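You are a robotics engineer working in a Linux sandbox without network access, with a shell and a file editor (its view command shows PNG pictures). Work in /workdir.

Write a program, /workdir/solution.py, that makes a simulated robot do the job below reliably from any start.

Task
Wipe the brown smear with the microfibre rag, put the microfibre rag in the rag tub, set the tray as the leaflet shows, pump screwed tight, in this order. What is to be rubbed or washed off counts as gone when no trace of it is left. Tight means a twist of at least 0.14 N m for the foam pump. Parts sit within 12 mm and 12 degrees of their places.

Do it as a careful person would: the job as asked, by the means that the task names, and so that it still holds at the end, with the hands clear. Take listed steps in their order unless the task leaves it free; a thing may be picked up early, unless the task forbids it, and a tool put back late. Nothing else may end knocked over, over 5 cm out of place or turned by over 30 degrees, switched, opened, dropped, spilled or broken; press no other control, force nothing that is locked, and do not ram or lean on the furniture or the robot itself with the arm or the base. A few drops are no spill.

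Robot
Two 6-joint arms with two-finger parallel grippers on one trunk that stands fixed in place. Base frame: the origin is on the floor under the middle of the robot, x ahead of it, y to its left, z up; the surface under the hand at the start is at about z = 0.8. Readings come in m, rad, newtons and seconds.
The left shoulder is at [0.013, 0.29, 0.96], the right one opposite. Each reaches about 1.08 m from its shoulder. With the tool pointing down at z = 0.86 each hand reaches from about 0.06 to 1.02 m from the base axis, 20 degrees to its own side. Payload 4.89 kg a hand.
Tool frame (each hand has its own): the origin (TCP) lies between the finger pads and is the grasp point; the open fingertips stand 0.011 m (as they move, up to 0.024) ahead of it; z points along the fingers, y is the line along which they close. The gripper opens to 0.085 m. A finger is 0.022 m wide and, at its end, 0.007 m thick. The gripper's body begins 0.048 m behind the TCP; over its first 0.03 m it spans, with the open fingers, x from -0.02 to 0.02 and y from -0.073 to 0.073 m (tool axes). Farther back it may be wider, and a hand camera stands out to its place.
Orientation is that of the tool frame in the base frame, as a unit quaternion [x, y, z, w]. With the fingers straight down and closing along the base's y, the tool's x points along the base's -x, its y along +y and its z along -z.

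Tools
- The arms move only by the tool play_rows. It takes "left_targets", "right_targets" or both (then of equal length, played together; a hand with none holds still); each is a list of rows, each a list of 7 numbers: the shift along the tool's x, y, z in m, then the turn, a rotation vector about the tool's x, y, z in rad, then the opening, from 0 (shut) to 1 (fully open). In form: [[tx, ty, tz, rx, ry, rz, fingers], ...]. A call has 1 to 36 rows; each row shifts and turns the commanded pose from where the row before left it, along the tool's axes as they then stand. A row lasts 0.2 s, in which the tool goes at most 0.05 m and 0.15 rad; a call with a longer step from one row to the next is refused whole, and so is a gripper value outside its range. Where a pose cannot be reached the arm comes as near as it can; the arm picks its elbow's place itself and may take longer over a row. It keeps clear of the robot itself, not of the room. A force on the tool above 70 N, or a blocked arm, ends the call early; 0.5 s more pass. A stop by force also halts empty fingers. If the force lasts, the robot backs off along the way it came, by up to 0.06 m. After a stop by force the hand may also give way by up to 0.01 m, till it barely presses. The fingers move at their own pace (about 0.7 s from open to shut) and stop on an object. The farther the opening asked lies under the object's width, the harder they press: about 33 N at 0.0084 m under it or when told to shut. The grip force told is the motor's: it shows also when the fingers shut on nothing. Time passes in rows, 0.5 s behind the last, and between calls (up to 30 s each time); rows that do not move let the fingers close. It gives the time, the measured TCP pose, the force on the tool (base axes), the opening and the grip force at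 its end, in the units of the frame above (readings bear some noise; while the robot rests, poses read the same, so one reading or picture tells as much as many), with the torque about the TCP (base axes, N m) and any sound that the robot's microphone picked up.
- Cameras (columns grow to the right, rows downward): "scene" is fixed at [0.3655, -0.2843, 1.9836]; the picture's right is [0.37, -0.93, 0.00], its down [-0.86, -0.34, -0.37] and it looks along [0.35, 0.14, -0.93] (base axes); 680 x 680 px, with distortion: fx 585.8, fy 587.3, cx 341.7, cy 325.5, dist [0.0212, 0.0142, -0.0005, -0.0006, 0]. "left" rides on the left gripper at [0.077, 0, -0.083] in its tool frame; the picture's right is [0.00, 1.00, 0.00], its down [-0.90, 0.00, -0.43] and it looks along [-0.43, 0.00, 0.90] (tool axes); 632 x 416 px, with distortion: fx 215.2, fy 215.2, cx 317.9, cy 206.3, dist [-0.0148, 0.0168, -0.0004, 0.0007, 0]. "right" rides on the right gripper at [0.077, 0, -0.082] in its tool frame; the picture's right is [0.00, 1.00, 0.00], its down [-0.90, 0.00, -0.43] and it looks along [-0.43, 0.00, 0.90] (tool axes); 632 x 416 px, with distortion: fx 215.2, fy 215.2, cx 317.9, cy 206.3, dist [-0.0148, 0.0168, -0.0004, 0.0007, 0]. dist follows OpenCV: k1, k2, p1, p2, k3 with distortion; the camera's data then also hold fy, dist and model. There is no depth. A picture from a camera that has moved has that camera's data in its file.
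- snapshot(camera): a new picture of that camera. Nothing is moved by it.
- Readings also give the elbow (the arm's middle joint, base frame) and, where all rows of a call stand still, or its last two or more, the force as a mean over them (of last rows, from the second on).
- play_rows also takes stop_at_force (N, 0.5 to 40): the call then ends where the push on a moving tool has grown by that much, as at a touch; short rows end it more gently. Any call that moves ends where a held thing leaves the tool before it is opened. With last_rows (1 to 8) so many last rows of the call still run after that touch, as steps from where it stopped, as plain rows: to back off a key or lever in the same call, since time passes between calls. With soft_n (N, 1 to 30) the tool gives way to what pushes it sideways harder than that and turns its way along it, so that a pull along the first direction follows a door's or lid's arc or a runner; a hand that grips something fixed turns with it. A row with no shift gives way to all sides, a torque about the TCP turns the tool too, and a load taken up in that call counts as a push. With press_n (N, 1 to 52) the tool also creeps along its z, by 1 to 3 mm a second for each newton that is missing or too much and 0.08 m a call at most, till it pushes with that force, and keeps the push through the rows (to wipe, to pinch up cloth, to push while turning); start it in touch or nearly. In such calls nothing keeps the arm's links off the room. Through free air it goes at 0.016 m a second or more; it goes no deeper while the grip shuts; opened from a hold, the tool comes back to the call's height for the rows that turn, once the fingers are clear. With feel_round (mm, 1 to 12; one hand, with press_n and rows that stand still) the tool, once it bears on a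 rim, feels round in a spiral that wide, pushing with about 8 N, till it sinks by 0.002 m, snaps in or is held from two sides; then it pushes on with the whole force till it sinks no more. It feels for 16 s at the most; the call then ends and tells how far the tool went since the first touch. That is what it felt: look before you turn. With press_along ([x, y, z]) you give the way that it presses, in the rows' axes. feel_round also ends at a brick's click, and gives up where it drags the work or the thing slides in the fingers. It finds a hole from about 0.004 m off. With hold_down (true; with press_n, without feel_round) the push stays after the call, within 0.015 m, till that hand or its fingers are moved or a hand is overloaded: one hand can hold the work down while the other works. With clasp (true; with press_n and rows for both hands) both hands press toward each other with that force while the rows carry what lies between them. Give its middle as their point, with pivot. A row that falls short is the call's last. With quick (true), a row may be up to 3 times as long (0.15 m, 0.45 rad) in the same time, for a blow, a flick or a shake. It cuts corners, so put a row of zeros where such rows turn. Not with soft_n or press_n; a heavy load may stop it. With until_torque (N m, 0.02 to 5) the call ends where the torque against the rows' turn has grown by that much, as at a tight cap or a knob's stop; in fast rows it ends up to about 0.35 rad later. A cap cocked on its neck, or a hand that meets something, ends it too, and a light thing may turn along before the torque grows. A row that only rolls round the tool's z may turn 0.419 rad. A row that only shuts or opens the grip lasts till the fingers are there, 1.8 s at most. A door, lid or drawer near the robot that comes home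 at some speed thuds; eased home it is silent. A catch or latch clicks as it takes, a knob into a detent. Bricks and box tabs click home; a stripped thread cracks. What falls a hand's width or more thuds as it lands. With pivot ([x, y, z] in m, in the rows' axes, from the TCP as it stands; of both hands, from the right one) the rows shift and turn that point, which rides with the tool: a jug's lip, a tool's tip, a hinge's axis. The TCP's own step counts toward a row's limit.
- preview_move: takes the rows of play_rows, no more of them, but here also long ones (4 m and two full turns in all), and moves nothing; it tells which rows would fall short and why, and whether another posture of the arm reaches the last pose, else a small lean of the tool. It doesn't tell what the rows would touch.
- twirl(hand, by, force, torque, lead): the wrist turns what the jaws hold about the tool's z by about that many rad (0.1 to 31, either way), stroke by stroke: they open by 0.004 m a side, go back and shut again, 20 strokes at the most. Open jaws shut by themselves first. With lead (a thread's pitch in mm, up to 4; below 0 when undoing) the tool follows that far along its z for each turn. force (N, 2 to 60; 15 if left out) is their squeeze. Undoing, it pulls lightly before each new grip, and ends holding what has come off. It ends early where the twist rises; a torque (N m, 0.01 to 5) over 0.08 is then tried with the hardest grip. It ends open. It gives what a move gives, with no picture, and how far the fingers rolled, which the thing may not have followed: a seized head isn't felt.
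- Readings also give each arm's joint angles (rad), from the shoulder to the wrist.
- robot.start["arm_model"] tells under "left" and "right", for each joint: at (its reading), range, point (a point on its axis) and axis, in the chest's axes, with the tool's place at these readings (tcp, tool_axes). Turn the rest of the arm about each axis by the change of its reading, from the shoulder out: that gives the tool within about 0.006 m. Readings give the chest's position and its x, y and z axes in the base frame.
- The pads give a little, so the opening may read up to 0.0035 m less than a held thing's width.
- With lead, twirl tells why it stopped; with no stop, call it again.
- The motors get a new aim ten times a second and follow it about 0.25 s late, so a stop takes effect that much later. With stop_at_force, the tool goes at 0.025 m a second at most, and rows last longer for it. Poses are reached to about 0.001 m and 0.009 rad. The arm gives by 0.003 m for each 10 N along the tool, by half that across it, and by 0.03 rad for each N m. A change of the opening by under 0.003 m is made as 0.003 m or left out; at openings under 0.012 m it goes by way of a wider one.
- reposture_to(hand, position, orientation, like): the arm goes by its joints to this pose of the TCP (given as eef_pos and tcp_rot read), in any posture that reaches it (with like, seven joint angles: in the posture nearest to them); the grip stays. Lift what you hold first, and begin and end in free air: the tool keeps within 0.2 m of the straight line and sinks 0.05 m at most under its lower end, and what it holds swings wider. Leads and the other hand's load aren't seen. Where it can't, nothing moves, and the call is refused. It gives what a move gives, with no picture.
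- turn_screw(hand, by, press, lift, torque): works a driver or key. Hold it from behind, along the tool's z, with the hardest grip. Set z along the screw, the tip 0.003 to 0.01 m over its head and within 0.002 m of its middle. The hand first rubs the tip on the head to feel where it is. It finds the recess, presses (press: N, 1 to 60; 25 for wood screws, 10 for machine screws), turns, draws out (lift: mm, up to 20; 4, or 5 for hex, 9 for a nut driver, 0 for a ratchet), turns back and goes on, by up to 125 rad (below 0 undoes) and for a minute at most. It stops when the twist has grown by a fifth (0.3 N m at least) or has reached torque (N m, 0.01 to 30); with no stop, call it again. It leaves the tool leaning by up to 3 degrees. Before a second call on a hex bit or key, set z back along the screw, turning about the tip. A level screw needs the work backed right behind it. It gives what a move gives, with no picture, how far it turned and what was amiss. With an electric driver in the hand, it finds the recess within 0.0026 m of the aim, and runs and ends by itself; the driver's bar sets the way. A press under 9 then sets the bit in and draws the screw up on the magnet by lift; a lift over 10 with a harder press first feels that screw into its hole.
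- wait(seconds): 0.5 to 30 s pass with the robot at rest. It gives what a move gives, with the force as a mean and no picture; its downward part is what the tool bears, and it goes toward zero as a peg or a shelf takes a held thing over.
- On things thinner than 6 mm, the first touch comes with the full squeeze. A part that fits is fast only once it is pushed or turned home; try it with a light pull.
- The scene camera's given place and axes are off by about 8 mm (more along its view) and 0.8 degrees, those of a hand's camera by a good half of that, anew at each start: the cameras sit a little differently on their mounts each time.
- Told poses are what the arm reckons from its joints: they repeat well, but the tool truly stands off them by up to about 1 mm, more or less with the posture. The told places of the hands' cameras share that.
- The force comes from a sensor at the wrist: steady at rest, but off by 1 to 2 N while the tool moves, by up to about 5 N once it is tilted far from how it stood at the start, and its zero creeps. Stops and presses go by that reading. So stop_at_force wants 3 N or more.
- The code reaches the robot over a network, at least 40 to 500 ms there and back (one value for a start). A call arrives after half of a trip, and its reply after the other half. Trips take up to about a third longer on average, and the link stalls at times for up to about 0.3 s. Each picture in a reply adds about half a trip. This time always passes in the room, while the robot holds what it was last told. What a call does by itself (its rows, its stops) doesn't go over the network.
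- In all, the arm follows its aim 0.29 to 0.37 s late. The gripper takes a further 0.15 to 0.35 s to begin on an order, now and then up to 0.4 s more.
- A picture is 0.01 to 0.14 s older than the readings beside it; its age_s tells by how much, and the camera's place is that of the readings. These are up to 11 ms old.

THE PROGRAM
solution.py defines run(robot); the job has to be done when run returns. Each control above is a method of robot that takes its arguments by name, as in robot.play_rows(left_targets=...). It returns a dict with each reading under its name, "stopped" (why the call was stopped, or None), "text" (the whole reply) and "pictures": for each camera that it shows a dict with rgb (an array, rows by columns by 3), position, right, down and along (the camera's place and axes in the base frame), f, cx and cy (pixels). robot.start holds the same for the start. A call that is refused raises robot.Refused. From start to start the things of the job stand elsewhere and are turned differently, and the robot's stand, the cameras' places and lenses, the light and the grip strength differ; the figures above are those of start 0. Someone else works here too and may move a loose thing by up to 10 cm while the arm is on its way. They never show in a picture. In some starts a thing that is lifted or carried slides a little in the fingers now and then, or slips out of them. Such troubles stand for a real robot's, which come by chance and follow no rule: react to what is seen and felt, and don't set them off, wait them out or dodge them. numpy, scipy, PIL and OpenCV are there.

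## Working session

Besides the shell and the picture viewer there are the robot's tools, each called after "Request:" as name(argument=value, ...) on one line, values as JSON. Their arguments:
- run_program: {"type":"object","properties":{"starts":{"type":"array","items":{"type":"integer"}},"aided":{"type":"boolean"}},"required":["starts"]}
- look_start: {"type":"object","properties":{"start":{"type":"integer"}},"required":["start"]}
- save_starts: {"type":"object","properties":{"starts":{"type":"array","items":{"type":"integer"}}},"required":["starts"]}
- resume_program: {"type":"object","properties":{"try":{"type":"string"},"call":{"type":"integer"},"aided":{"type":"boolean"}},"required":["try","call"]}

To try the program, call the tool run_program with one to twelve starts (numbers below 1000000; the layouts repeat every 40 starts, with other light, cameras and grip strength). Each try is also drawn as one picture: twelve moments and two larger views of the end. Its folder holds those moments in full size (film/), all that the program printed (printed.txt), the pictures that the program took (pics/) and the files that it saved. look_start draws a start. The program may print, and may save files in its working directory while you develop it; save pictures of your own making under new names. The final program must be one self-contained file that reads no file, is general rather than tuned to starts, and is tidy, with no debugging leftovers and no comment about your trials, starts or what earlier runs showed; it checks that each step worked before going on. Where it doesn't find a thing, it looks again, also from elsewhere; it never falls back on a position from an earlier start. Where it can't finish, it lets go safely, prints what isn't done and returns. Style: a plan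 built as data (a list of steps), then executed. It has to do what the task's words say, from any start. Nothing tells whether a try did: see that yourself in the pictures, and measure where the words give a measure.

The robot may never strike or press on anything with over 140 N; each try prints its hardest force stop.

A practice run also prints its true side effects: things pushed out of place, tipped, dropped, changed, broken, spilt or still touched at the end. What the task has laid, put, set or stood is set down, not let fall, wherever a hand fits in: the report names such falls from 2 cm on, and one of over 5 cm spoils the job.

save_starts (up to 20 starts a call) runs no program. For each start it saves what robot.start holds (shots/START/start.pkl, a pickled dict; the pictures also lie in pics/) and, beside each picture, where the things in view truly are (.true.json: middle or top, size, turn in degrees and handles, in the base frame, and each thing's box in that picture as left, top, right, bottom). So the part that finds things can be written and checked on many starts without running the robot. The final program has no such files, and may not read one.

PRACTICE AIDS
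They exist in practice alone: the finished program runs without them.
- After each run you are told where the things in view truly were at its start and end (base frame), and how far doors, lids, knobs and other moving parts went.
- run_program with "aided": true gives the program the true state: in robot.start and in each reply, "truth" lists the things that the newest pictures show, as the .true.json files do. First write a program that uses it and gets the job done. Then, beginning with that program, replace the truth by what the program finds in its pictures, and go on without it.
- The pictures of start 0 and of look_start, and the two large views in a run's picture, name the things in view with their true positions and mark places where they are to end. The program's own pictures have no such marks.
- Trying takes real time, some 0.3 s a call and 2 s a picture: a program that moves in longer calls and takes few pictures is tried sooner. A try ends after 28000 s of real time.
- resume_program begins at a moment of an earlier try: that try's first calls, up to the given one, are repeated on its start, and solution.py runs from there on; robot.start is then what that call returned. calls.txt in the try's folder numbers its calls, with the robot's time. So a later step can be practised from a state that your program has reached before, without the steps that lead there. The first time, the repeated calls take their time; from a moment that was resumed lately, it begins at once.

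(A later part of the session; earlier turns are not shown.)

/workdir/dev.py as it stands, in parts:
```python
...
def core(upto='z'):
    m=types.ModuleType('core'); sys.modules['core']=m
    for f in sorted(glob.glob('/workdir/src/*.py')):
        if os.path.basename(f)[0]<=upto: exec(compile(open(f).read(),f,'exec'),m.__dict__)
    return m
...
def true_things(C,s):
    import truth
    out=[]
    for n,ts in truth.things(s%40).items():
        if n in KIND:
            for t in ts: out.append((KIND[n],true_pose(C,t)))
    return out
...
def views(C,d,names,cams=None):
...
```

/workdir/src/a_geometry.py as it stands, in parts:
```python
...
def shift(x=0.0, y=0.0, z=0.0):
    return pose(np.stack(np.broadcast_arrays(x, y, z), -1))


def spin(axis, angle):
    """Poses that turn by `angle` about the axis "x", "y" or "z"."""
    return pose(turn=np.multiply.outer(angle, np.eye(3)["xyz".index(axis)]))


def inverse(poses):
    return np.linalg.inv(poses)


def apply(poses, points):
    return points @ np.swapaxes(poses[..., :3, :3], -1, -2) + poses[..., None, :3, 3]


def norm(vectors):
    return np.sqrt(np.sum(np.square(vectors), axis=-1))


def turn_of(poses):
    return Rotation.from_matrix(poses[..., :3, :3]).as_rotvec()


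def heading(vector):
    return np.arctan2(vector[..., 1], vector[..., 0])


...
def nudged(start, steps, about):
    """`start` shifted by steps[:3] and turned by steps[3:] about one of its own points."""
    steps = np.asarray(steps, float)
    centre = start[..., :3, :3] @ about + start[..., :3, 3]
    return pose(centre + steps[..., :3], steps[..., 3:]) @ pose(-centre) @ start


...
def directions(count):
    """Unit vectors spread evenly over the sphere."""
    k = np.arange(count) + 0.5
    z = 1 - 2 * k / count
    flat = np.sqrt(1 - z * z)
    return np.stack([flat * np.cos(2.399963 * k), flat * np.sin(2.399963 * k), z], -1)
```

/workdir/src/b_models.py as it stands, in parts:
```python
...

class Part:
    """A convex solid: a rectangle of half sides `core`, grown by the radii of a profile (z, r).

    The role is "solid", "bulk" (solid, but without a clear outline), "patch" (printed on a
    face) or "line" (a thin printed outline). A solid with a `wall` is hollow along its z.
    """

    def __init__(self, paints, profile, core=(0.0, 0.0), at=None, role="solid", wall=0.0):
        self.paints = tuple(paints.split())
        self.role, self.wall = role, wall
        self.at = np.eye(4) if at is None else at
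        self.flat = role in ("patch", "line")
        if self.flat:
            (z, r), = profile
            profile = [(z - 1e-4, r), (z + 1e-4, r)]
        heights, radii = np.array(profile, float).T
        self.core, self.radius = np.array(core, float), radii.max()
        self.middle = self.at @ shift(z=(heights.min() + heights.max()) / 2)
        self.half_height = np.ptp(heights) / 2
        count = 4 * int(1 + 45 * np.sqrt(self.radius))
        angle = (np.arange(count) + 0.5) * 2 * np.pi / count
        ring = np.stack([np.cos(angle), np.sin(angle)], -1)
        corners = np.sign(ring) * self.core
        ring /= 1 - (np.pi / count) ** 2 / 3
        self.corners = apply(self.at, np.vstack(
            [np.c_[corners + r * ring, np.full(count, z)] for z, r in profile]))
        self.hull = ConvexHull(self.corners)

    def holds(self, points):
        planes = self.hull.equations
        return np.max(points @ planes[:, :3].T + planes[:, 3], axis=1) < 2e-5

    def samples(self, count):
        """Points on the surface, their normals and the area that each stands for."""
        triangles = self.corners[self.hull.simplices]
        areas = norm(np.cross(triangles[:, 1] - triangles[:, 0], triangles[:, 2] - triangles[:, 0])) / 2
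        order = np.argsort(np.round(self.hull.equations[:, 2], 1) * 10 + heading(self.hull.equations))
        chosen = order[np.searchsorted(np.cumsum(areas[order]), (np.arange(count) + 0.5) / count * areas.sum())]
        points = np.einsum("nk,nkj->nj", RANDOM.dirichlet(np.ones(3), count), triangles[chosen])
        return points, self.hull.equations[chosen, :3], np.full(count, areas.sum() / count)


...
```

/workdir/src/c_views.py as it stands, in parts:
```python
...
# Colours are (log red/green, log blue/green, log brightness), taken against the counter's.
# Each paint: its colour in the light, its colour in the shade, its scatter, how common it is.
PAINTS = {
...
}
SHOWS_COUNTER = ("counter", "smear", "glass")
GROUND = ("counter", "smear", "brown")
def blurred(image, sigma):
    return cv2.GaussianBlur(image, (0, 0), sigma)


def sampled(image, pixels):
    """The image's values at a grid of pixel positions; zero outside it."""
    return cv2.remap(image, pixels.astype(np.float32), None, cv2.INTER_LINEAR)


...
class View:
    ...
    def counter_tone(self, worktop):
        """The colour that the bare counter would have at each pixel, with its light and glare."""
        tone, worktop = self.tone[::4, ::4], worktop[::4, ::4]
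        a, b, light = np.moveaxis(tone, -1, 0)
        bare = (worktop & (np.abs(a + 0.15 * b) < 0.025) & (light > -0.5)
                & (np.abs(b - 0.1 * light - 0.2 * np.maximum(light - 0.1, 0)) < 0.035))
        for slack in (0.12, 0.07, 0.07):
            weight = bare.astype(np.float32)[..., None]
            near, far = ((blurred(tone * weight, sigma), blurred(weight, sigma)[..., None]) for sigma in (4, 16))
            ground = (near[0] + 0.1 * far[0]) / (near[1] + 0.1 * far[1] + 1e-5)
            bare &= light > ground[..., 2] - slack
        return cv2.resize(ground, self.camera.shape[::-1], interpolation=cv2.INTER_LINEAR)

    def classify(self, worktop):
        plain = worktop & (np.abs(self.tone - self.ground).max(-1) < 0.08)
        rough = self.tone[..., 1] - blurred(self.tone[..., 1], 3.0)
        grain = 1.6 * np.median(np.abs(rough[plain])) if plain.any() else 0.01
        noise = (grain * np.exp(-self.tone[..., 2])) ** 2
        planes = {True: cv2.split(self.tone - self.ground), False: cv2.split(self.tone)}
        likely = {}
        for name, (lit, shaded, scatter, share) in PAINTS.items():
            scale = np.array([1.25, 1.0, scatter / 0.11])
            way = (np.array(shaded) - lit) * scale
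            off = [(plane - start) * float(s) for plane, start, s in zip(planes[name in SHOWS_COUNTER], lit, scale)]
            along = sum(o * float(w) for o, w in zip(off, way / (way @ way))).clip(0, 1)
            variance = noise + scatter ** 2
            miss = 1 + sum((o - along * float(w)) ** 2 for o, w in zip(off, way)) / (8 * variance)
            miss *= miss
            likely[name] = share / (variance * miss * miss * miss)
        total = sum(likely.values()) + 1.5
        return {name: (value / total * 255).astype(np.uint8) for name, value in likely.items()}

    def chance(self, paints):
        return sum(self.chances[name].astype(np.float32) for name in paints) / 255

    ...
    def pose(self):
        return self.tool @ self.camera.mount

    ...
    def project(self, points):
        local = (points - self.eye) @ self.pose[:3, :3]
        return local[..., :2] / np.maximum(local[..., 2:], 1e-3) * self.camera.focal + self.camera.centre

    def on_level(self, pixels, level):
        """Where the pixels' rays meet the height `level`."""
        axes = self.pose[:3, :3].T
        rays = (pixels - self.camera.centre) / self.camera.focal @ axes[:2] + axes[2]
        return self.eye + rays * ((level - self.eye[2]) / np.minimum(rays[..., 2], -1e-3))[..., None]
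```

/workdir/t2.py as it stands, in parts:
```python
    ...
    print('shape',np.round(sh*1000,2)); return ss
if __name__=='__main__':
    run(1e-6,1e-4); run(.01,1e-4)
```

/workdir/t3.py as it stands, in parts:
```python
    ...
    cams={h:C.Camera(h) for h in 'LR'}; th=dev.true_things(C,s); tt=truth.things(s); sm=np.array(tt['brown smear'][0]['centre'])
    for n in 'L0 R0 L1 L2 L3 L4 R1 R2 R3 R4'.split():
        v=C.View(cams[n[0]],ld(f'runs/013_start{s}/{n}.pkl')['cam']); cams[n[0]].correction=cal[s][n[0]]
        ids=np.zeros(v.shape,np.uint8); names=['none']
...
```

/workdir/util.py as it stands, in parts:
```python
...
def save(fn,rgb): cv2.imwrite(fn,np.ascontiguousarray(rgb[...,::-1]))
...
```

```bash
cd /workdir && python3 - <<'E'
import re
s=open('src/c_views.py').read()
a=s.index('# Each paint'); b=s.index('SHOWS_COUNTER')
s=s[:a]+'''# Each paint: its colour in the light and in the shade, its scatter in hue and in brightness,
# and how common it is.
PAINTS = {
    "counter": ((0, 0, .06), (.02, -.035, -.35), .012, .11, 6),
    "smear": ((.035, -.05, -.3), (.10, -.17, -.85), .018, .11, 1),
    "glass": ((-.045, .02, -.22), (-.11, .02, -.55), .022, .13, 1),
    "murk": ((-.1, .07, -.65), (.0, .03, -1.1), .035, .13, .5),
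    "rag": ((-.1, -.05, -.35), (-.1, -.065, -1.0), .018, .11, 1),
    "purple": ((.03, .27, -.4), (.08, .25, -1.2), .04, .2, .5),
    "brown": ((.11, -.06, -.8), (.19, -.27, -1.55), .04, .14, 3),
    "white": ((-.015, .125, .4), (0, .07, -.35), .02, .13, 1),
    "card": ((-.02, .085, .34), (-.01, .03, -.08), .015, .11, .7),
    "steel": ((-.01, .065, -.28), (0, .04, -1.0), .03, .11, 1),
    "black": ((0, .04, -1.45), (0, 0, -2.9), .07, .15, 2),
    "yellow": ((.035, -.17, .2), (.07, -.27, -.55), .028, .18, 1),
    "label": ((-.03, -.13, .1), (.0, -.3, -.7), .028, .18, .5),
    "green": ((-.33, -.16, -.35), (-.55, -.4, -1.5), .07, .3, 1),
    "leaf": ((-.08, -.16, -.15), (-.16, -.4, -.65), .035, .2, 1),
    "mint": ((-.26, .03, .35), (-.37, -.05, -.5), .045, .18, 1),
    "tube": ((-.06, .05, .25), (-.08, .0, -.15), .018, .12, .3),
    "teal": ((-.2, .14, -.6), (-.56, .08, -1.4), .06, .3, 1),
    "blue": ((-.22, .33, -.35), (-.64, .55, -.9), .06, .4, 1),
    "pink": ((.25, .12, -.2), (.62, .35, -.55), .06, .38, 1),
    "orange": ((.3, -.36, -.2), (.45, -.75, -.75), .055, .28, 1),
    "wood": ((.225, -.17, -.35), (.30, -.4, -1.15), .04, .16, 1),
    "hole": ((.28, -.25, -1.4), (.5, -.65, -2.6), .09, .2, 1),
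}
'''+s[b:]
s=s.replace("(lit, shaded, scatter, share)","(lit, shaded, scatter, light_scatter, share)").replace("scatter / 0.11","scatter / light_scatter")
s=s.replace('''        for slack in (0.12''','''        bare &= cv2.morphologyEx(np.ascontiguousarray(light), cv2.MORPH_GRADIENT, np.ones((3, 3))) < 0.2
        count, patches = cv2.connectedComponents(bare.astype(np.uint8), connectivity=4)
        yellowish = np.bincount(patches.ravel(), (b < 0.035).ravel(), count) / np.bincount(patches.ravel()).clip(1)
        bare &= yellowish[patches] > 0.2
        for slack in (0.12''')
open('src/c_views.py','w').write(s)
s=open('src/b_models.py').read()
a=s.index('class Part'); 
s=s[:a]+'''class Part:
    """A convex solid: a rectangle of half sides `core`, grown by the radii of a profile (z, r).

    The role is "solid", "bulk" (solid, but without a clear outline), "patch" (printed on a
    face) or "line" (a thin printed outline). A solid with a `wall` is hollow along its z.
    """

    def __init__(self, paints, profile, core=(0.0, 0.0), at=None, role="solid", wall=0.0):
        self.paints, self.role, self.wall = tuple(paints.split()), role, wall
        self.flat = role in ("patch", "line")
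        at = np.eye(4) if at is None else at
        heights, radii = np.array(profile, float).T
        self.core, self.radius = np.array(core, float), radii.max()
        self.middle = at @ shift(z=(heights.min() + heights.max()) / 2)
        self.half_height = np.ptp(heights) / 2
        count = 4 * int(1 + 45 * np.sqrt(self.radius))
        angle = (np.arange(count) + 0.5) * 2 * np.pi / count
        ring = np.stack([np.cos(angle), np.sin(angle)], -1) / (1 - (np.pi / count) ** 2 / 3)
        self.corners = apply(at, np.vstack(
            [np.c_[np.sign(ring) * self.core + r * ring, np.full(count, z)] for z, r in profile]))
        self.hull = ConvexHull(self.corners)
        self.planes = np.unique(self.hull.equations.round(6), axis=0)

    def holds(self, points):
        return np.max(points @ self.planes[:, :3].T + self.planes[:, 3], axis=1) < 2e-5

    def screens(self, eye, points, depth):
        """Whether the sight lines to the points, drawn out `depth` times, pass through the part."""
        height = self.planes[:, :3] @ eye + self.planes[:, 3] - 3e-4
        rate = (points - eye) @ self.planes[:, :3].T
        cut = -height / np.where(np.abs(rate) < 1e-9, 1e-9, rate)
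        return np.where(rate < 0, cut, 0.0).max(1) < np.where(rate >= 0, cut, np.inf).min(1).clip(max=depth)

    def samples(self, count):
        """Points spread over the surface, and their normals."""
        triangles, normals = self.corners[self.hull.simplices], self.hull.equations[:, :3]
        order = np.argsort(normals[:, 2].round(1) * 100 + heading(normals))
        areas = np.cumsum(norm(np.cross(triangles[:, 1] - triangles[:, 0], triangles[:, 2] - triangles[:, 0]))[order])
        chosen = order[np.searchsorted(areas, (np.arange(count) + 0.5) / count * areas[-1])]
        return np.einsum("nk,nkj->nj", RANDOM.dirichlet(np.ones(3), count), triangles[chosen]), normals[chosen]


def box(paints, low, high, at=None, role="solid"):
    low, high = np.array(low), np.array(high)
    at = (np.eye(4) if at is None else at) @ shift(*(low + high)[:2] / 2)
    return Part(paints, [(low[2], 4e-4), (high[2], 4e-4)], (high - low)[:2] / 2 - 4e-4, at, role)


def patch(paints, z, radius, x=0.0, y=0.0, core=(0.0, 0.0), role="patch"):
    return Part(paints, [(z - 1e-4, radius), (z + 1e-4, radius)], core, shift(x, y), role)


class Model:
    """A kind of thing, with its origin under its middle and its z up.

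    `key` is the paint that gives it away, `symmetry` the number of turns about z in which it
    looks the same (0 for a round thing), and `rests` the ways it can lie other than upright.
    """

    def __init__(self, key, parts, symmetry=0, rests=(), count=220):
        self.key, self.parts, self.symmetry = key, parts, symmetry
        self.solids = [part for part in parts if not part.flat]
        self.corners = np.vstack([part.corners for part in self.solids])
        self.corners = self.corners[ConvexHull(self.corners).vertices]
        self.centre = (self.corners.min(0) + self.corners.max(0)) / 2
        self.reach = norm(self.corners - self.centre).max()
        self.height = self.corners[:, 2].max()
        self.rests = np.array([self.grounded(rest, 0.0) for rest in (np.eye(4), *rests)])
        painted = [part for part in parts if part.role != "line"]
        self.coats = sorted({part.paints for part in painted})
        shares = np.array([part.hull.area for part in painted]) ** 0.6
        samples = []
        for k, part in enumerate(painted):
            points, normals = part.samples(int(count * shares[k] / shares.sum()) + 2)
            keep = normals @ part.middle[:3, 2] > (0.5 if part.flat else -2)
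            for other in painted[k + 1:] if part.flat else painted:
                keep &= ~other.holds(points) | (other is part)
            samples.append((points[keep], normals[keep], np.full(keep.sum(), self.coats.index(part.paints))))
        self.points, self.normals, self.coat_of = (np.concatenate(column) for column in zip(*samples))
        self.halo_normals = directions(80)
        self.halo = self.corners[np.argmax(self.halo_normals @ self.corners.T, axis=1)] + 0.008 * self.halo_normals

    def lowest(self, poses):
        return (poses[..., 2, :3] @ self.corners.T).min(-1) + poses[..., 2, 3]

    def grounded(self, poses, level):
        """The poses raised or lowered till the thing touches the height `level`."""
        return shift(z=level - self.lowest(poses)) @ poses


LYING = spin("y", np.pi / 2)
OVERTURNED = spin("y", np.pi)
HOLE_PITCH, HOLE_FLOOR, TRAY_FLOOR = 0.039, 0.005, 0.004
LEAFLET_SLOPE = spin("y", np.radians(33))


def miniature(paint):
    return Model(paint, [Part(paint, [(0, .0125), (.002, .0135), (.057, .0135), (.063, .0105)]),
                         Part("white card", [(.064, .011), (.082, .011)])], rests=[LYING], count=140)


MODELS = {
    "tray": Model("brown", [
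        Part("brown", [(0, .145), (.022, .1536)], wall=.017),
        Part("brown", [(0, .14), (TRAY_FLOOR, .14)], role="bulk"),
        patch("gold", TRAY_FLOOR, .0302, x=.0848, role="line"),
        patch("gold", TRAY_FLOOR, .0302, x=.0176, y=.089, role="line"),
        patch("gold", TRAY_FLOOR, .0302, x=.0176, y=-.089, role="line"),
        patch("gold", TRAY_FLOOR, .004, core=(.0268, .0385), role="line"),
        patch("gold", TRAY_FLOOR, .004, x=-.0794, core=(.0202, .0612), role="line")], symmetry=1, count=400),
    "tub": Model("blue", [
        Part("blue", [(0, .012), (.044, .015)], (.098, .058), wall=.007),
        Part("blue", [(0, .01), (.004, .01)], (.098, .058), role="bulk")], symmetry=2, count=400),
    "leaflet": Model("white", [
        box("white card", (0, -.21, 0), (.003, .21, .317), LEAFLET_SLOPE)], symmetry=1, count=400),
    "stand": Model("steel", [
        box("steel", (-.025, -.0275, .099), (.025, .0275, .102)),
        box("steel", (-.025, -.0275, 0), (.025, -.0245, .102)),
        box("steel", (-.025, .0245, 0), (.025, .0275, .102)),
        box("steel", (-.03, -.03, 0), (.03, .03, .003))], symmetry=2),
    "bottle": Model("green", [
        Part("green label", [(0, .025), (.003, .027), (.088, .027), (.104, .015)]),
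        Part("green", [(.104, .014), (.125, .014)], wall=.003)], rests=[LYING]),
    "pump": Model("mint", [
        Part("tube glass", [(0, .0022), (.07, .0022)]),
        Part("white card", [(.069, .004), (.078, .009), (.093, .009)]),
        Part("white card", [(.093, .0183), (.1145, .0183), (.119, .012)]),
        Part("white card", [(.119, .0055), (.1375, .0055)]),
        Part("mint", [(.1375, .0097), (.151, .0115)]),
        Part("mint", [(.151, .0115), (.157, .0157), (.162, .0145), (.165, .009)]),
        Part("mint", [(.01, .005), (.0345, .004)], at=shift(z=.158) @ LYING)],
        symmetry=1, rests=[spin("y", np.radians(78)), spin("x", np.radians(93)), spin("x", np.radians(-93))]),
    "dish": Model("teal", [
        Part("teal", [(0, .006), (.013, .008), (.016, .007)], (.0195, .031), wall=.004),
        Part("teal", [(0, .005), (.003, .005)], (.0195, .031), role="bulk")],
        symmetry=2, rests=[OVERTURNED], count=300),
    "soap": Model("yellow", [
        Part("yellow", [(0, .002), (.0015, .005), (.005, .006), (.017, .006), (.0205, .005), (.022, .002)],
             (.013, .024))], symmetry=2, rests=[LYING], count=140),
    "glass": Model("glass", [Part("glass murk", [(0, .0215), (.085, .026)], wall=.003)], rests=[spin("y", 1.52)]),
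    "cover": Model("leaf", [
        Part("card white", [(0, .029), (.016, .029)], role="bulk"),
        patch("card white", .016, .029), patch("leaf", .0162, .0075),
        patch("leaf", .0162, .0182, role="line")], rests=[OVERTURNED]),
    "block": Model("wood", [box("wood", (-.021, -.0625, 0), (.021, .0625, .024))]
                   + [patch("hole", .024, .015, y=k * HOLE_PITCH) for k in (-1, 0, 1)],
                   symmetry=2, rests=[LYING, OVERTURNED]),
    "orange": miniature("orange"), "blue": miniature("blue"), "pink": miniature("pink"),
}
OPEN_PADS = Model("black", [Part("black steel murk", [(.0426, .0035), (.0496, .0035)], (.0075, .01525),
                                 shift(z=-.00775) @ spin("x", side * np.pi / 2)) for side in (-1, 1)], count=8)
'''
open('src/b_models.py','w').write(s)
E
sed -i "s/'azure'/'blue'/" dev.py
cat > src/d_fitting.py <<'E'


# ------------------------------------------------------------------ finding models in pictures

def silhouette(view, part, where):
    """The part's corners that lie on its outline in the picture, in their order, and their pixels."""
    pixels = view.project(apply(where, part.corners)).clip(-4000, 4000)
    order = cv2.convexHull(pixels.astype(np.float32), returnPoints=False)[:, 0]
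    return part.corners[order], pixels[order]


def covered(view, placed, grow=0):
    """The pixels that the given (model, pose) pairs take up."""
    mask = np.zeros(view.camera.shape, np.uint8)
    for model, where in placed:
        for part in model.solids:
            cv2.fillConvexPoly(mask, silhouette(view, part, where)[1].round().astype(np.int32), 1)
    return cv2.dilate(mask, np.ones((2 * grow + 1,) * 2, np.uint8)) > 0


class Evidence:
    """How far each pixel of a view speaks for each of a model's coats, and against the bare ground."""

    def __init__(self, view, model, masked=False):
        self.view, self.model = view, model
        self.seen = ~(view.unseen | masked)
        layers = []
        for coat in model.coats:
            own = view.chance(coat)
            ground = view.chance([paint for paint in GROUND if paint not in coat] or GROUND[:1])
            layers.append((own - ground - 0.25 * (1 - own - ground)) * self.seen)
        self.key = view.chance([model.key]) * self.seen
        self.layers = np.pad(np.stack(layers + [self.key, self.seen]), ((0, 0), (1, 1), (1, 1)))

    def look_up(self, poses, points, normals):
        """For points of the model: how squarely they face the camera, and their rows and columns."""
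        camera = self.view.camera
        relative = inverse(self.view.pose) @ poses
        local = apply(relative, points)
        facing = -np.sum(normals @ np.swapaxes(relative[:, :3, :3], 1, 2) * local, -1) / norm(local)
        pixels = local[..., :2] / np.maximum(local[..., 2:], 1e-3) * camera.focal + camera.centre + 1.5
        return (facing, pixels[..., 1].clip(0, camera.shape[0] + 1).astype(int),
                pixels[..., 0].clip(0, camera.shape[1] + 1).astype(int))

    def sums(self, poses):
        """Per pose and coat, with the halo last: the summed evidence, the seen weight, the whole weight."""
        model = self.model
        facing, rows, columns = self.look_up(poses, model.points, model.normals)
        weight, groups = facing.clip(0), np.eye(len(model.coats))[model.coat_of]
        body = [(weight * value) @ groups for value in (
            self.layers[model.coat_of, rows, columns], self.layers[-1, rows, columns], 1.0)]
        facing, rows, columns = self.look_up(poses, model.halo, model.halo_normals)
        weight = (1 - np.abs(facing) / 0.35).clip(0)
        halo = [(weight * value).sum(1) for value in (
            self.layers[-2, rows, columns], self.layers[-1, rows, columns], 1.0)]
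        return np.stack([np.c_[b, h] for b, h in zip(body, halo)])


def scores(evidence, poses):
    """How well each pose agrees with the views (-1 to 1), and how many whole views of it there are."""
    sums = [entry.sums(poses) for entry in evidence]
    sight = sum(entry[1, :, :-1].sum(1) / entry[2, :, :-1].sum(1) for entry in sums)
    value, seen, whole = sum(sums)
    means = value / (seen + 0.25 * whole / len(evidence) + 1e-6) * 1.25 ** (1 / np.maximum(sight, 1))[:, None]
    weights = np.sqrt(whole[:, :-1] + 1.0)
    return np.sum(means[:, :-1] * weights, 1) / weights.sum(1) - means[:, -1], sight


def proposals(evidence, rests, level, count=250):
    """Poses that put some key-coloured point of the model on a pixel of that colour."""
    model, view = evidence.model, evidence.view
    strength = blurred(evidence.key, 1.0)
    strength = (strength > 0.35) * strength / np.sqrt(cv2.blur(strength, (31, 31)) + 0.01)
    if not strength.any():
        return np.zeros((0, 4, 4))
    total = np.cumsum(strength.ravel(), dtype=float)
    pixels = view.camera.pixels.reshape(-1, 2)[np.searchsorted(total, RANDOM.random(count) * total[-1])]
    keyed = np.array([model.key in coat for coat in model.coats])[model.coat_of]
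    poses = spin("z", RANDOM.uniform(-np.pi, np.pi, count)) @ rests[RANDOM.integers(len(rests), size=count)]
    points = apply(poses, RANDOM.choice(model.points[keyed], count)[:, None])[:, 0]
    return pose(view.on_level(pixels, level + points[:, 2]) - points) @ poses


FLAT = np.array([1, 1, 0, 0, 0, 1.0])
FREE = np.ones(6)


def climb(evidence, poses, freedom, allowed=None, size=1.0, rounds=6):
    """The best pose that random steps from the given ones lead to, and its score."""
    model = evidence[0].model

    def rate(tried):
        return scores(evidence, tried)[0] - (0 if allowed is None else 2 * ~allowed(tried))

    values = rate(poses)
    for k in range(rounds):
        keep = np.argsort(-values)[:max(3, 24 >> k)]
        scale = size * 0.7 ** k * np.repeat([0.004 + 0.08 * model.reach, 0.3], 3) * freedom
        steps = RANDOM.normal(size=(240 // len(keep), len(keep), 6)) * scale
        steps[0] = 0
        tried = nudged(poses[keep], steps, model.centre)
        values = rate(tried.reshape(-1, 4, 4)).reshape(steps.shape[:2])
        poses, values = tried[values.argmax(0), np.arange(len(keep))], values.max(0)
    return poses[values.argmax()], values.max()


def outline(view, model, where):
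    """Per part, points along its visible outline and their outward normals in the picture."""
    eye = apply(inverse(where), view.eye[None])[0]
    for part in model.parts:
        towards = eye - part.middle[:3, 3]
        if part.role == "bulk" or (part.flat and towards @ part.middle[:3, 2] < 0.25 * norm(towards)):
            continue
        corners, pixels = silhouette(view, part, where)
        if len(corners) < 3:
            continue
        sides = np.roll(pixels, -1, 0) - pixels
        ends = np.r_[0, np.cumsum(norm(sides))]
        along = np.linspace(0, ends[-1], int(np.clip(ends[-1] / 2.5, 6, 150)), endpoint=False)
        k = np.searchsorted(ends, along, side="right") - 1
        share = ((along - ends[k]) / norm(sides)[k])[:, None]
        points = corners[k] * (1 - share) + np.roll(corners, -1, 0)[k] * share
        keep = np.ones(len(points), bool)
        for other in model.solids:
            if other is not part and not part.flat:
                keep &= ~other.screens(eye, points, 10.0 if other.paints[0] == part.paints[0] else 1.0)
        if keep.any():
            yield part, points[keep], (sides[k] @ [[0, -1], [1, 0]] / norm(sides)[k, None])[keep]


def edge_gaps(view, model, where, reach):
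    """Match a model's outline to the edges within `reach` pixels of it.

    Gives the outline's points, the pixels that each moves outward per metre along the base
    axes, the pixels by which it should, and the trust in that.
    """
    offsets = np.arange(-reach - 2, reach + 2.1, 0.5)
    found = [(np.zeros((0, 3)), np.zeros((0, 3)), np.zeros(0), np.zeros(0))]
    for part, points, normals in outline(view, model, where):
        points = apply(where, points)
        grid = view.project(points)[:, None] + offsets[:, None] * normals[:, None]

        def profile(image):
            return sum(sampled(image, grid + k * normals[:, None, ::-1] * [1, -1]) for k in (-1, 0, 1)) / 3

        colour = profile(view.colour)
        if part.role == "line":
            light = colour.mean(-1) * (1 if part.paints == ("gold",) else -1)
            sharpness = 2 * light[:, 4:-4] - light[:, :-8] - light[:, 8:]
            merit = (light[:, 4:-4] - np.maximum(light[:, :-8], light[:, 8:])) / 0.12
        else:
            sharpness = norm(colour[:, 6:-2] - colour[:, 2:-6])
            own = profile(view.chance(part.paints))
            merit = (own[:, :-8] - own[:, 8:]).clip(0) * np.sqrt(sharpness / 0.15)
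        rows = np.arange(len(points))[:, None]
        k = np.argmax(merit * (1 - 0.3 * np.abs(offsets[4:-4]) / reach), 1)[:, None]
        trust = merit[rows, k][:, 0].clip(0, 1) ** 2
        near = (k + np.arange(-2, 3)).clip(1, merit.shape[1] - 2)
        k = near[rows, sharpness[rows, near].argmax(1)[:, None]]
        before, peak, after = sharpness[rows, k + np.arange(-1, 2)].T
        gaps = offsets[4:-4][k[:, 0]] + (0.25 * (before - after) / np.minimum(before - 2 * peak + after, -1e-6)).clip(-0.3, 0.3)
        trust *= sampled((~view.unseen).astype(np.float32), grid[:, [0, -1]]).min(1) > 0.99
        local = (points - view.eye) @ view.pose[:3, :3]
        across = normals * view.camera.focal / local[:, 2:]
        pulls = np.c_[across, -np.sum(across * local[:, :2], 1) / local[:, 2]] @ view.pose[:3, :3].T
        found.append((points, pulls, gaps, trust))
    return [np.concatenate(column) for column in zip(*found)]


def balance(points, pulls, gaps, trust, reach, about):
    """The normal equations for a shift and a turn about a point that would close the gaps."""
    rows = np.c_[pulls, np.cross(points - about, pulls)]
    weights = trust / (1 + (gaps / (0.3 * reach)) ** 2) ** 2 / 3.0
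    return rows.T @ (weights[:, None] * rows), rows.T @ (weights * gaps)


def fitted(views, model, start, slack, axes=np.eye(3), reaches=(5, 3, 2, 2)):
    """The pose near `start` whose outline lies on the pictures' edges, and the share that does.

    `slack` is how far it may shift along, and turn about, each of the axes.
    """
    where, moved = start, np.zeros(6)
    basis = np.kron(np.eye(2), axes) * slack
    for reach in reaches:
        edges = [np.concatenate(c) for c in zip(*(edge_gaps(view, model, where, reach) for view in views))]
        stiffness, force = balance(*edges, reach, apply(where, model.centre[None])[0])
        step = np.linalg.solve(basis.T @ stiffness @ basis + np.eye(6), basis.T @ force - moved)
        moved += step
        where = nudged(where, basis @ step, model.centre)
    gaps, trust = edges[2:]
    return where, np.sum((trust > 0.2) & (np.abs(gaps) < 1.2)) / max(len(gaps), 1)


def calibrate(views, tray):
    """Correct the cameras' mounts by their views of the tray and of their own open finger pads."""
    cameras = list(dict.fromkeys(view.camera for view in views))
    slack = np.concatenate([[.02, .02, 1e-4, 1e-4, 1e-4, .2]] + [np.repeat([.006, .008], 3)] * len(cameras)
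                           + [np.repeat([5e-4, 1.2e-3], 3)] * len(views))
    state = np.zeros(len(slack))
    tools, start = [view.tool for view in views], tray
    for reach in (14, 9, 6, 4, 3, 2, 2, 2):
        stiffness, force = np.diag(slack ** -2.0), -state / slack ** 2
        for k, view in enumerate(views):
            mount = 6 + 6 * cameras.index(view.camera) + np.arange(6)
            stray = 6 + 6 * len(cameras) + 6 * k + np.arange(6)
            for model, where in ((MODELS["tray"], tray), (OPEN_PADS, view.tool)):
                motion = np.zeros((6, len(slack)))
                motion[:, mount] = -np.kron(np.eye(2), view.pose[:3, :3])
                if where is tray:
                    motion[:, stray] = -np.eye(6)
                    motion[:, :6] = np.eye(6)
                    motion[:3, 5] = np.cross(UP, view.eye - tray[:3, 3])
                matrix, vector = balance(*edge_gaps(view, model, where, reach), reach, view.eye)
                stiffness += motion.T @ matrix @ motion
                force += motion.T @ vector
        state += np.linalg.solve(stiffness, force)
        steps = state.reshape(-1, 6)
        tray = nudged(start, steps[0], np.zeros(3))
        for camera, step in zip(cameras, steps[1:]):
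            camera.mount = camera.told_mount @ pose(step[:3], step[3:])
        for view, tool, step in zip(views, tools, steps[1 + len(cameras):]):
            view.tool = nudged(tool, step, view.camera.mount[:3, 3])
    return tray
E
cat > t4.py <<'E'
import dev,time,pickle; from util import *
C=dev.core('d'); S=(0,2,3,5,12,17,21,22,27,29,32,39)
NOM=C.shift(.077,0,-.0822)@C.spin('y',-np.radians(25.47))@C.spin('z',np.pi/2)
def over(v,placed,k=2,reach=3):
    im=cv2.resize(np.clip(v.colour*150,0,255).astype(np.uint8),None,fx=k,fy=k,interpolation=cv2.INTER_CUBIC)
    for m,W in placed:
        P,g,gap,tr=C.edge_gaps(v,m,W,reach)
        for a,b,t in zip(v.project(P),gap,tr): cv2.circle(im,tuple(((a+.5)*k-.5).round().clip(-9,9999).astype(int)),1,(0,0,255) if t<.2 else (0,255,0) if abs(b)<.5 else (255,0,0),-1)
    return im
if __name__=='__main__':
    out={}; ims=[]; D=[]
    for s in S:
        vs,cams=dev.views(C,f'runs/013_start{s}','L0 R0 L1 L2 L3 L4 R1 R2 R3 R4'.split())
        T0=[T for k,T in dev.true_things(C,s) if k=='tray'][0]; t=time.time(); tools=[v.tool for v in vs]
        T=C.calibrate(vs,T0); d=[np.r_[(C.inverse(NOM)@c.mount)[:3,3],C.turn_of(C.inverse(NOM)@c.mount)]*1000 for c in cams.values()]; D+=d
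        g=[C.edge_gaps(v,C.OPEN_PADS,v.tool,2) for v in vs]
        print(s,round(time.time()-t,1),((T-T0)[:2,3]*1000).round(1),np.round(d,1).ravel(),'pad',np.median(np.concatenate([abs(e[2][e[3]>.3]) for e in g])).round(2),'stray',(np.std([(v.tool-t)[:3,3] for v,t in zip(vs,tools)])*1000).round(2))
        out[s]={h:c.mount for h,c in cams.items()}
        if s in(0,12): ims+=[over(v,[(C.OPEN_PADS,v.tool)],4)[900:1400,500:2050] for v in vs[:2]]
    print(np.mean(D,0),np.std(D,0)/24**.5); pickle.dump(out,open('cal2.pkl','wb')); save('v/a.png',grid(ims,1))
E
python3 t4.py
```

```text
0 0.6 [-0.4 -0. ] [ -1.5  -2.2   7.    3.8   7.4  -1.3  -1.3   3.3 -10.2   9.   -0.2  -1.8] pad 0.69 stray 0.26
2 0.6 [ 0.6 -0.4] [-0.4  5.9 -2.7  1.8 -1.1 -6.   1.9  0.4 -1.4 11.9  1.5  8.2] pad 0.52 stray 0.15
3 0.6 [ 0.1 -0.4] [ 3.5 -5.1 -1.2 -5.9 15.2 12.5  3.   4.9 -4.1 -6.2  2.2 -1.5] pad 0.31 stray 0.26
5 0.6 [0.1 0. ] [-0.7 -3.3 -0.3 -6.6 -0.7  2.4  0.3  4.  -7.4 -8.2  1.4 -1.7] pad 0.22 stray 0.17
12 0.6 [ 1.1 -0.2] [  0.2  -2.1   7.1  -1.2  -6.4 -10.   -3.    2.8  -2.8   4.7   1.9  -0.3] pad 0.18 stray 0.16
17 0.6 [ 0.6 -0.4] [ -0.6   2.1  -8.4 -11.9  14.5  12.9   0.1   0.8  -2.7  12.6  -1.9  -4.2] pad 0.83 stray 0.32
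21 0.6 [0.7 0.4] [ 0.6 -0.8  3.  -3.7 -5.  -5.8  1.   1.9 -8.5  1.5 -9.1 -0.9] pad 0.68 stray 0.23
22 0.6 [-0.1 -1. ] [  1.5   3.5   3.5  -9.2  -2.8   0.1   1.6   0.8 -10.6   9.7  -3.2  -7. ] pad 0.34 stray 0.25
27 0.7 [ 0.3 -0.4] [ 0.8  1.1 -8.7  7.7 -2.3  2.7 -1.5  4.6  3.4 -0.9  2.6  2.5] pad 0.57 stray 0.22
29 0.6 [0.1 0.3] [-0.7 -1.1  9.   4.5 -3.8 -0.6 -0.7  0.9 -8.8  2.5 -9.7 -8. ] pad 0.39 stray 0.14
32 0.6 [-0.3 -0.1] [ 2.3 -0.3  3.4  0.7 -1.6 -3.5 -1.9 -1.1 11.2 -3.2 -3.2 -0.1] pad 0.52 stray 0.2
39 0.6 [-0.   0.5] [  5.6  -0.9  -3.    5.1  -0.3   3.3  -2.7   5.1  -9.5  -1.  -10.3  -0.9] pad 0.7 stray 0.2
[ 0.307   1.0569 -1.7722  0.734  -0.6139 -0.3622] [0.4055 0.5718 1.3065 1.3527 1.2563 1.1337]
```

View /workdir/v/a.png

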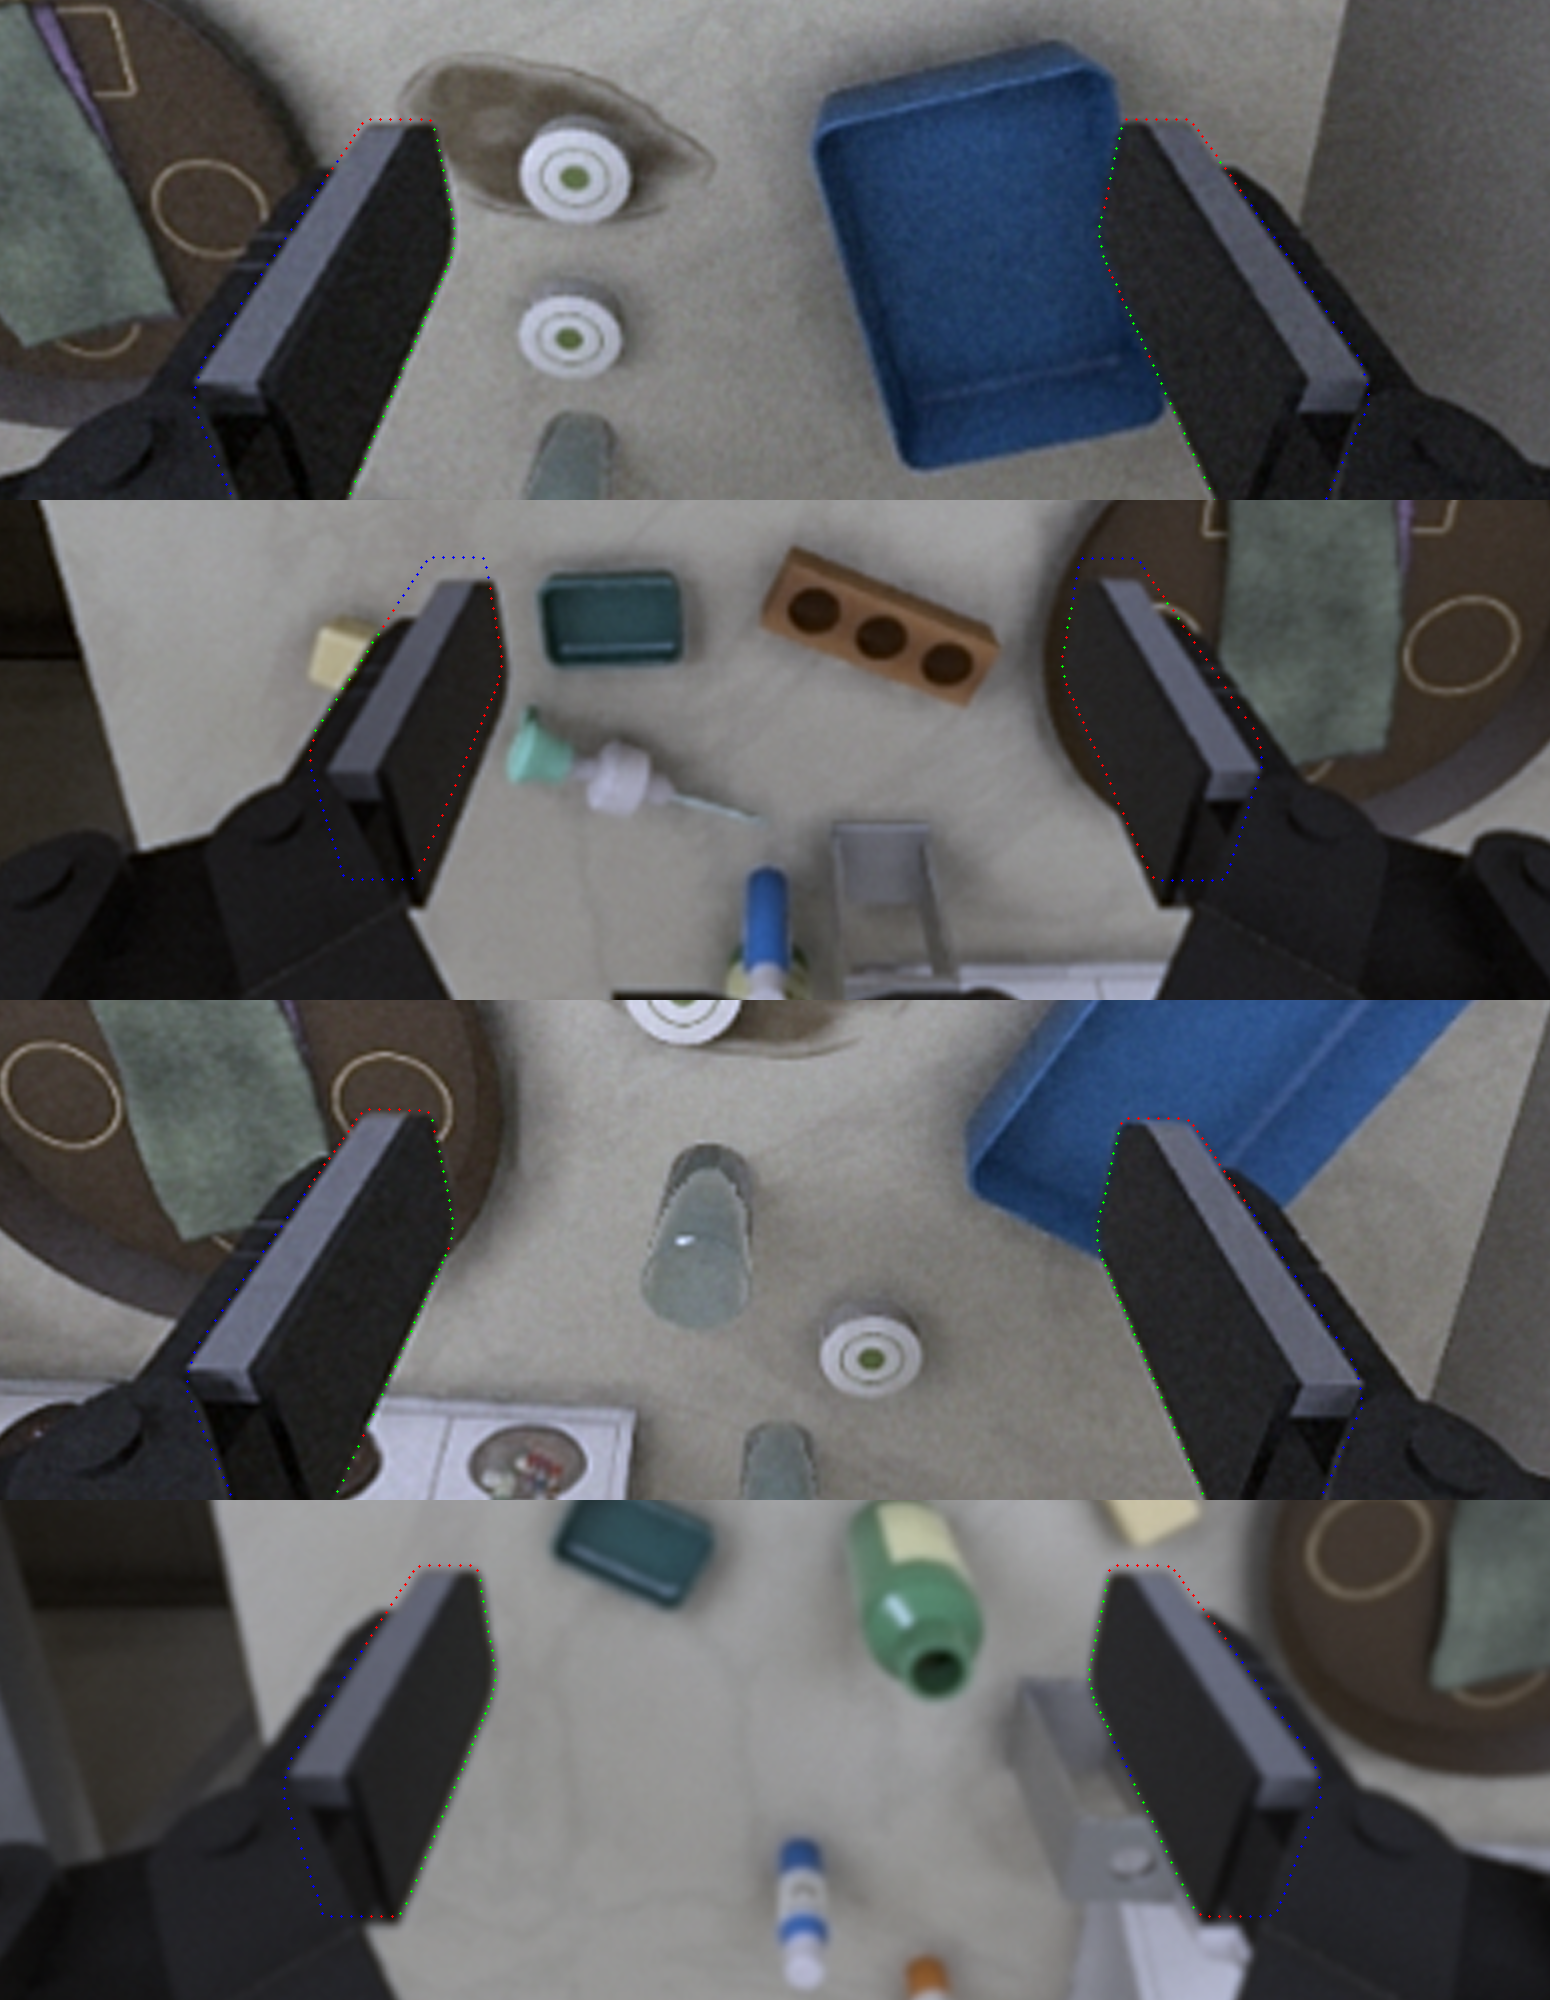

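```bash
cd /workdir && cat > t5.py <<'E'
import dev,time,pickle; from util import *
import t4; C=t4.C
data=[]
for s in t4.S:
    vs,cams=dev.views(C,f'runs/013_start{s}','L0 R0 L1 L2 L3 L4 R1 R2 R3 R4'.split())
    for v in vs: v.tone=v.ground=None; v.chances={k:v.chances[k] for k in('black','steel','murk','brown')}
    data.append((s,vs,cams,[v.tool for v in vs],[T for k,T in dev.true_things(C,s) if k=='tray'][0]))
def run(tip,r,hw,h=.0426):
    C.OPEN_PADS=C.Model("black",[p for side in(-1,1) for p in (
        C.Part("black steel murk",[(h,r),(.0496,r)],(hw-r,.02-r),C.shift(z=tip-.02)@C.spin('x',side*np.pi/2)),
        C.Part("black",[(.047,.001),(.06,.001)],(.012,.02),C.shift(z=-.012)@C.spin('x',side*np.pi/2),role='bulk'),
        C.Part("black",[(.04,.001),(.06,.001)],(.014,.01),C.shift(z=-.033)@C.spin('x',side*np.pi/2),role='bulk'))],count=8)
    D=[];G=[];st=[];out={}
    for s,vs,cams,tools,T0 in data:
        for v,t in zip(vs,tools): v.tool=t; v.camera.mount=v.camera.told_mount
        C.calibrate(vs,T0); out[s]={h:c.mount for h,c in cams.items()}
        D+=[np.r_[(C.inverse(t4.NOM)@c.mount)[:3,3],C.turn_of(C.inverse(t4.NOM)@c.mount)]*1000 for c in cams.values()]
        for v in vs:
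            P,g,gap,tr=C.edge_gaps(v,C.OPEN_PADS,v.tool,2); G.append(np.c_[C.apply(C.inverse(v.tool),P),gap][tr>.3])
        st.append(np.std([(v.tool-t)[:3,3] for v,t in zip(vs,tools)])*1000)
    G=np.vstack(G); x,y,z,g=G.T
    zones={'top':(abs(y)>h+.0005)&(abs(y)<.049),'c1':(abs(y)<h+.0005)&(x>hw-r),'tipedge':(abs(y)<h+.0005)&(abs(x)<hw-r),'c2':(x<-hw+r)&(z>tip-r),'side1':(x<0)&(z<tip-r)&(z>-.008),'side2':(x<0)&(z<-.008),'outer':abs(y)>.049}
    print(tip,r,hw,'med',np.median(abs(g)).round(3),{k:(m.sum(),np.median(g[m]).round(2)) for k,m in zones.items() if m.any()},'stray',np.mean(st).round(3),np.max(st).round(3),np.mean(D,0).round(2))
    pickle.dump(out,open('cal2.pkl','wb'))
import sys
for a in eval(sys.argv[1]): run(*a)
E
python3 t5.py "[(.011,.0035,.011),(.0105,.005,.011),(.010,.005,.011),(.011,.005,.0105)]" 2>&1 | sed 's/np.int64//g;s/np.float64//g'
```

```text
0.011 0.0035 0.011 med 0.108 {'top': ((664), (-1.36)), 'c1': ((319), (-0.85)), 'tipedge': ((1948), (0.05)), 'c2': ((903), (-0.34)), 'side1': ((2612), (-0.02)), 'side2': ((1577), (-0.0))} stray 0.174 0.239 [ 0.74  0.74 -1.98 -0.16 -1.55 -0.93]
0.0105 0.005 0.011 med 0.09 {'top': ((504), (-0.19)), 'c1': ((545), (-0.02)), 'tipedge': ((1587), (0.14)), 'c2': ((1254), (-0.0)), 'side1': ((2290), (-0.04)), 'side2': ((1568), (-0.03))} stray 0.179 0.25 [ 0.75  0.92 -2.32 -0.18 -1.58 -0.98]
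0.01 0.005 0.011 med 0.099 {'top': ((472), (-0.11)), 'c1': ((544), (0.08)), 'tipedge': ((1589), (0.23)), 'c2': ((1252), (0.03)), 'side1': ((2191), (-0.03)), 'side2': ((1562), (-0.02))} stray 0.199 0.279 [ 0.76  1.1  -2.65 -0.19 -1.6  -0.97]
0.011 0.005 0.0105 med 0.096 {'top': ((567), (0.85)), 'c1': ((522), (0.12)), 'tipedge': ((1443), (-0.08)), 'c2': ((1228), (-0.05)), 'side1': ((2362), (0.05)), 'side2': ((1569), (0.05))} stray 0.172 0.235 [ 0.75  0.38 -2.28 -1.24 -1.58 -1.01]
```

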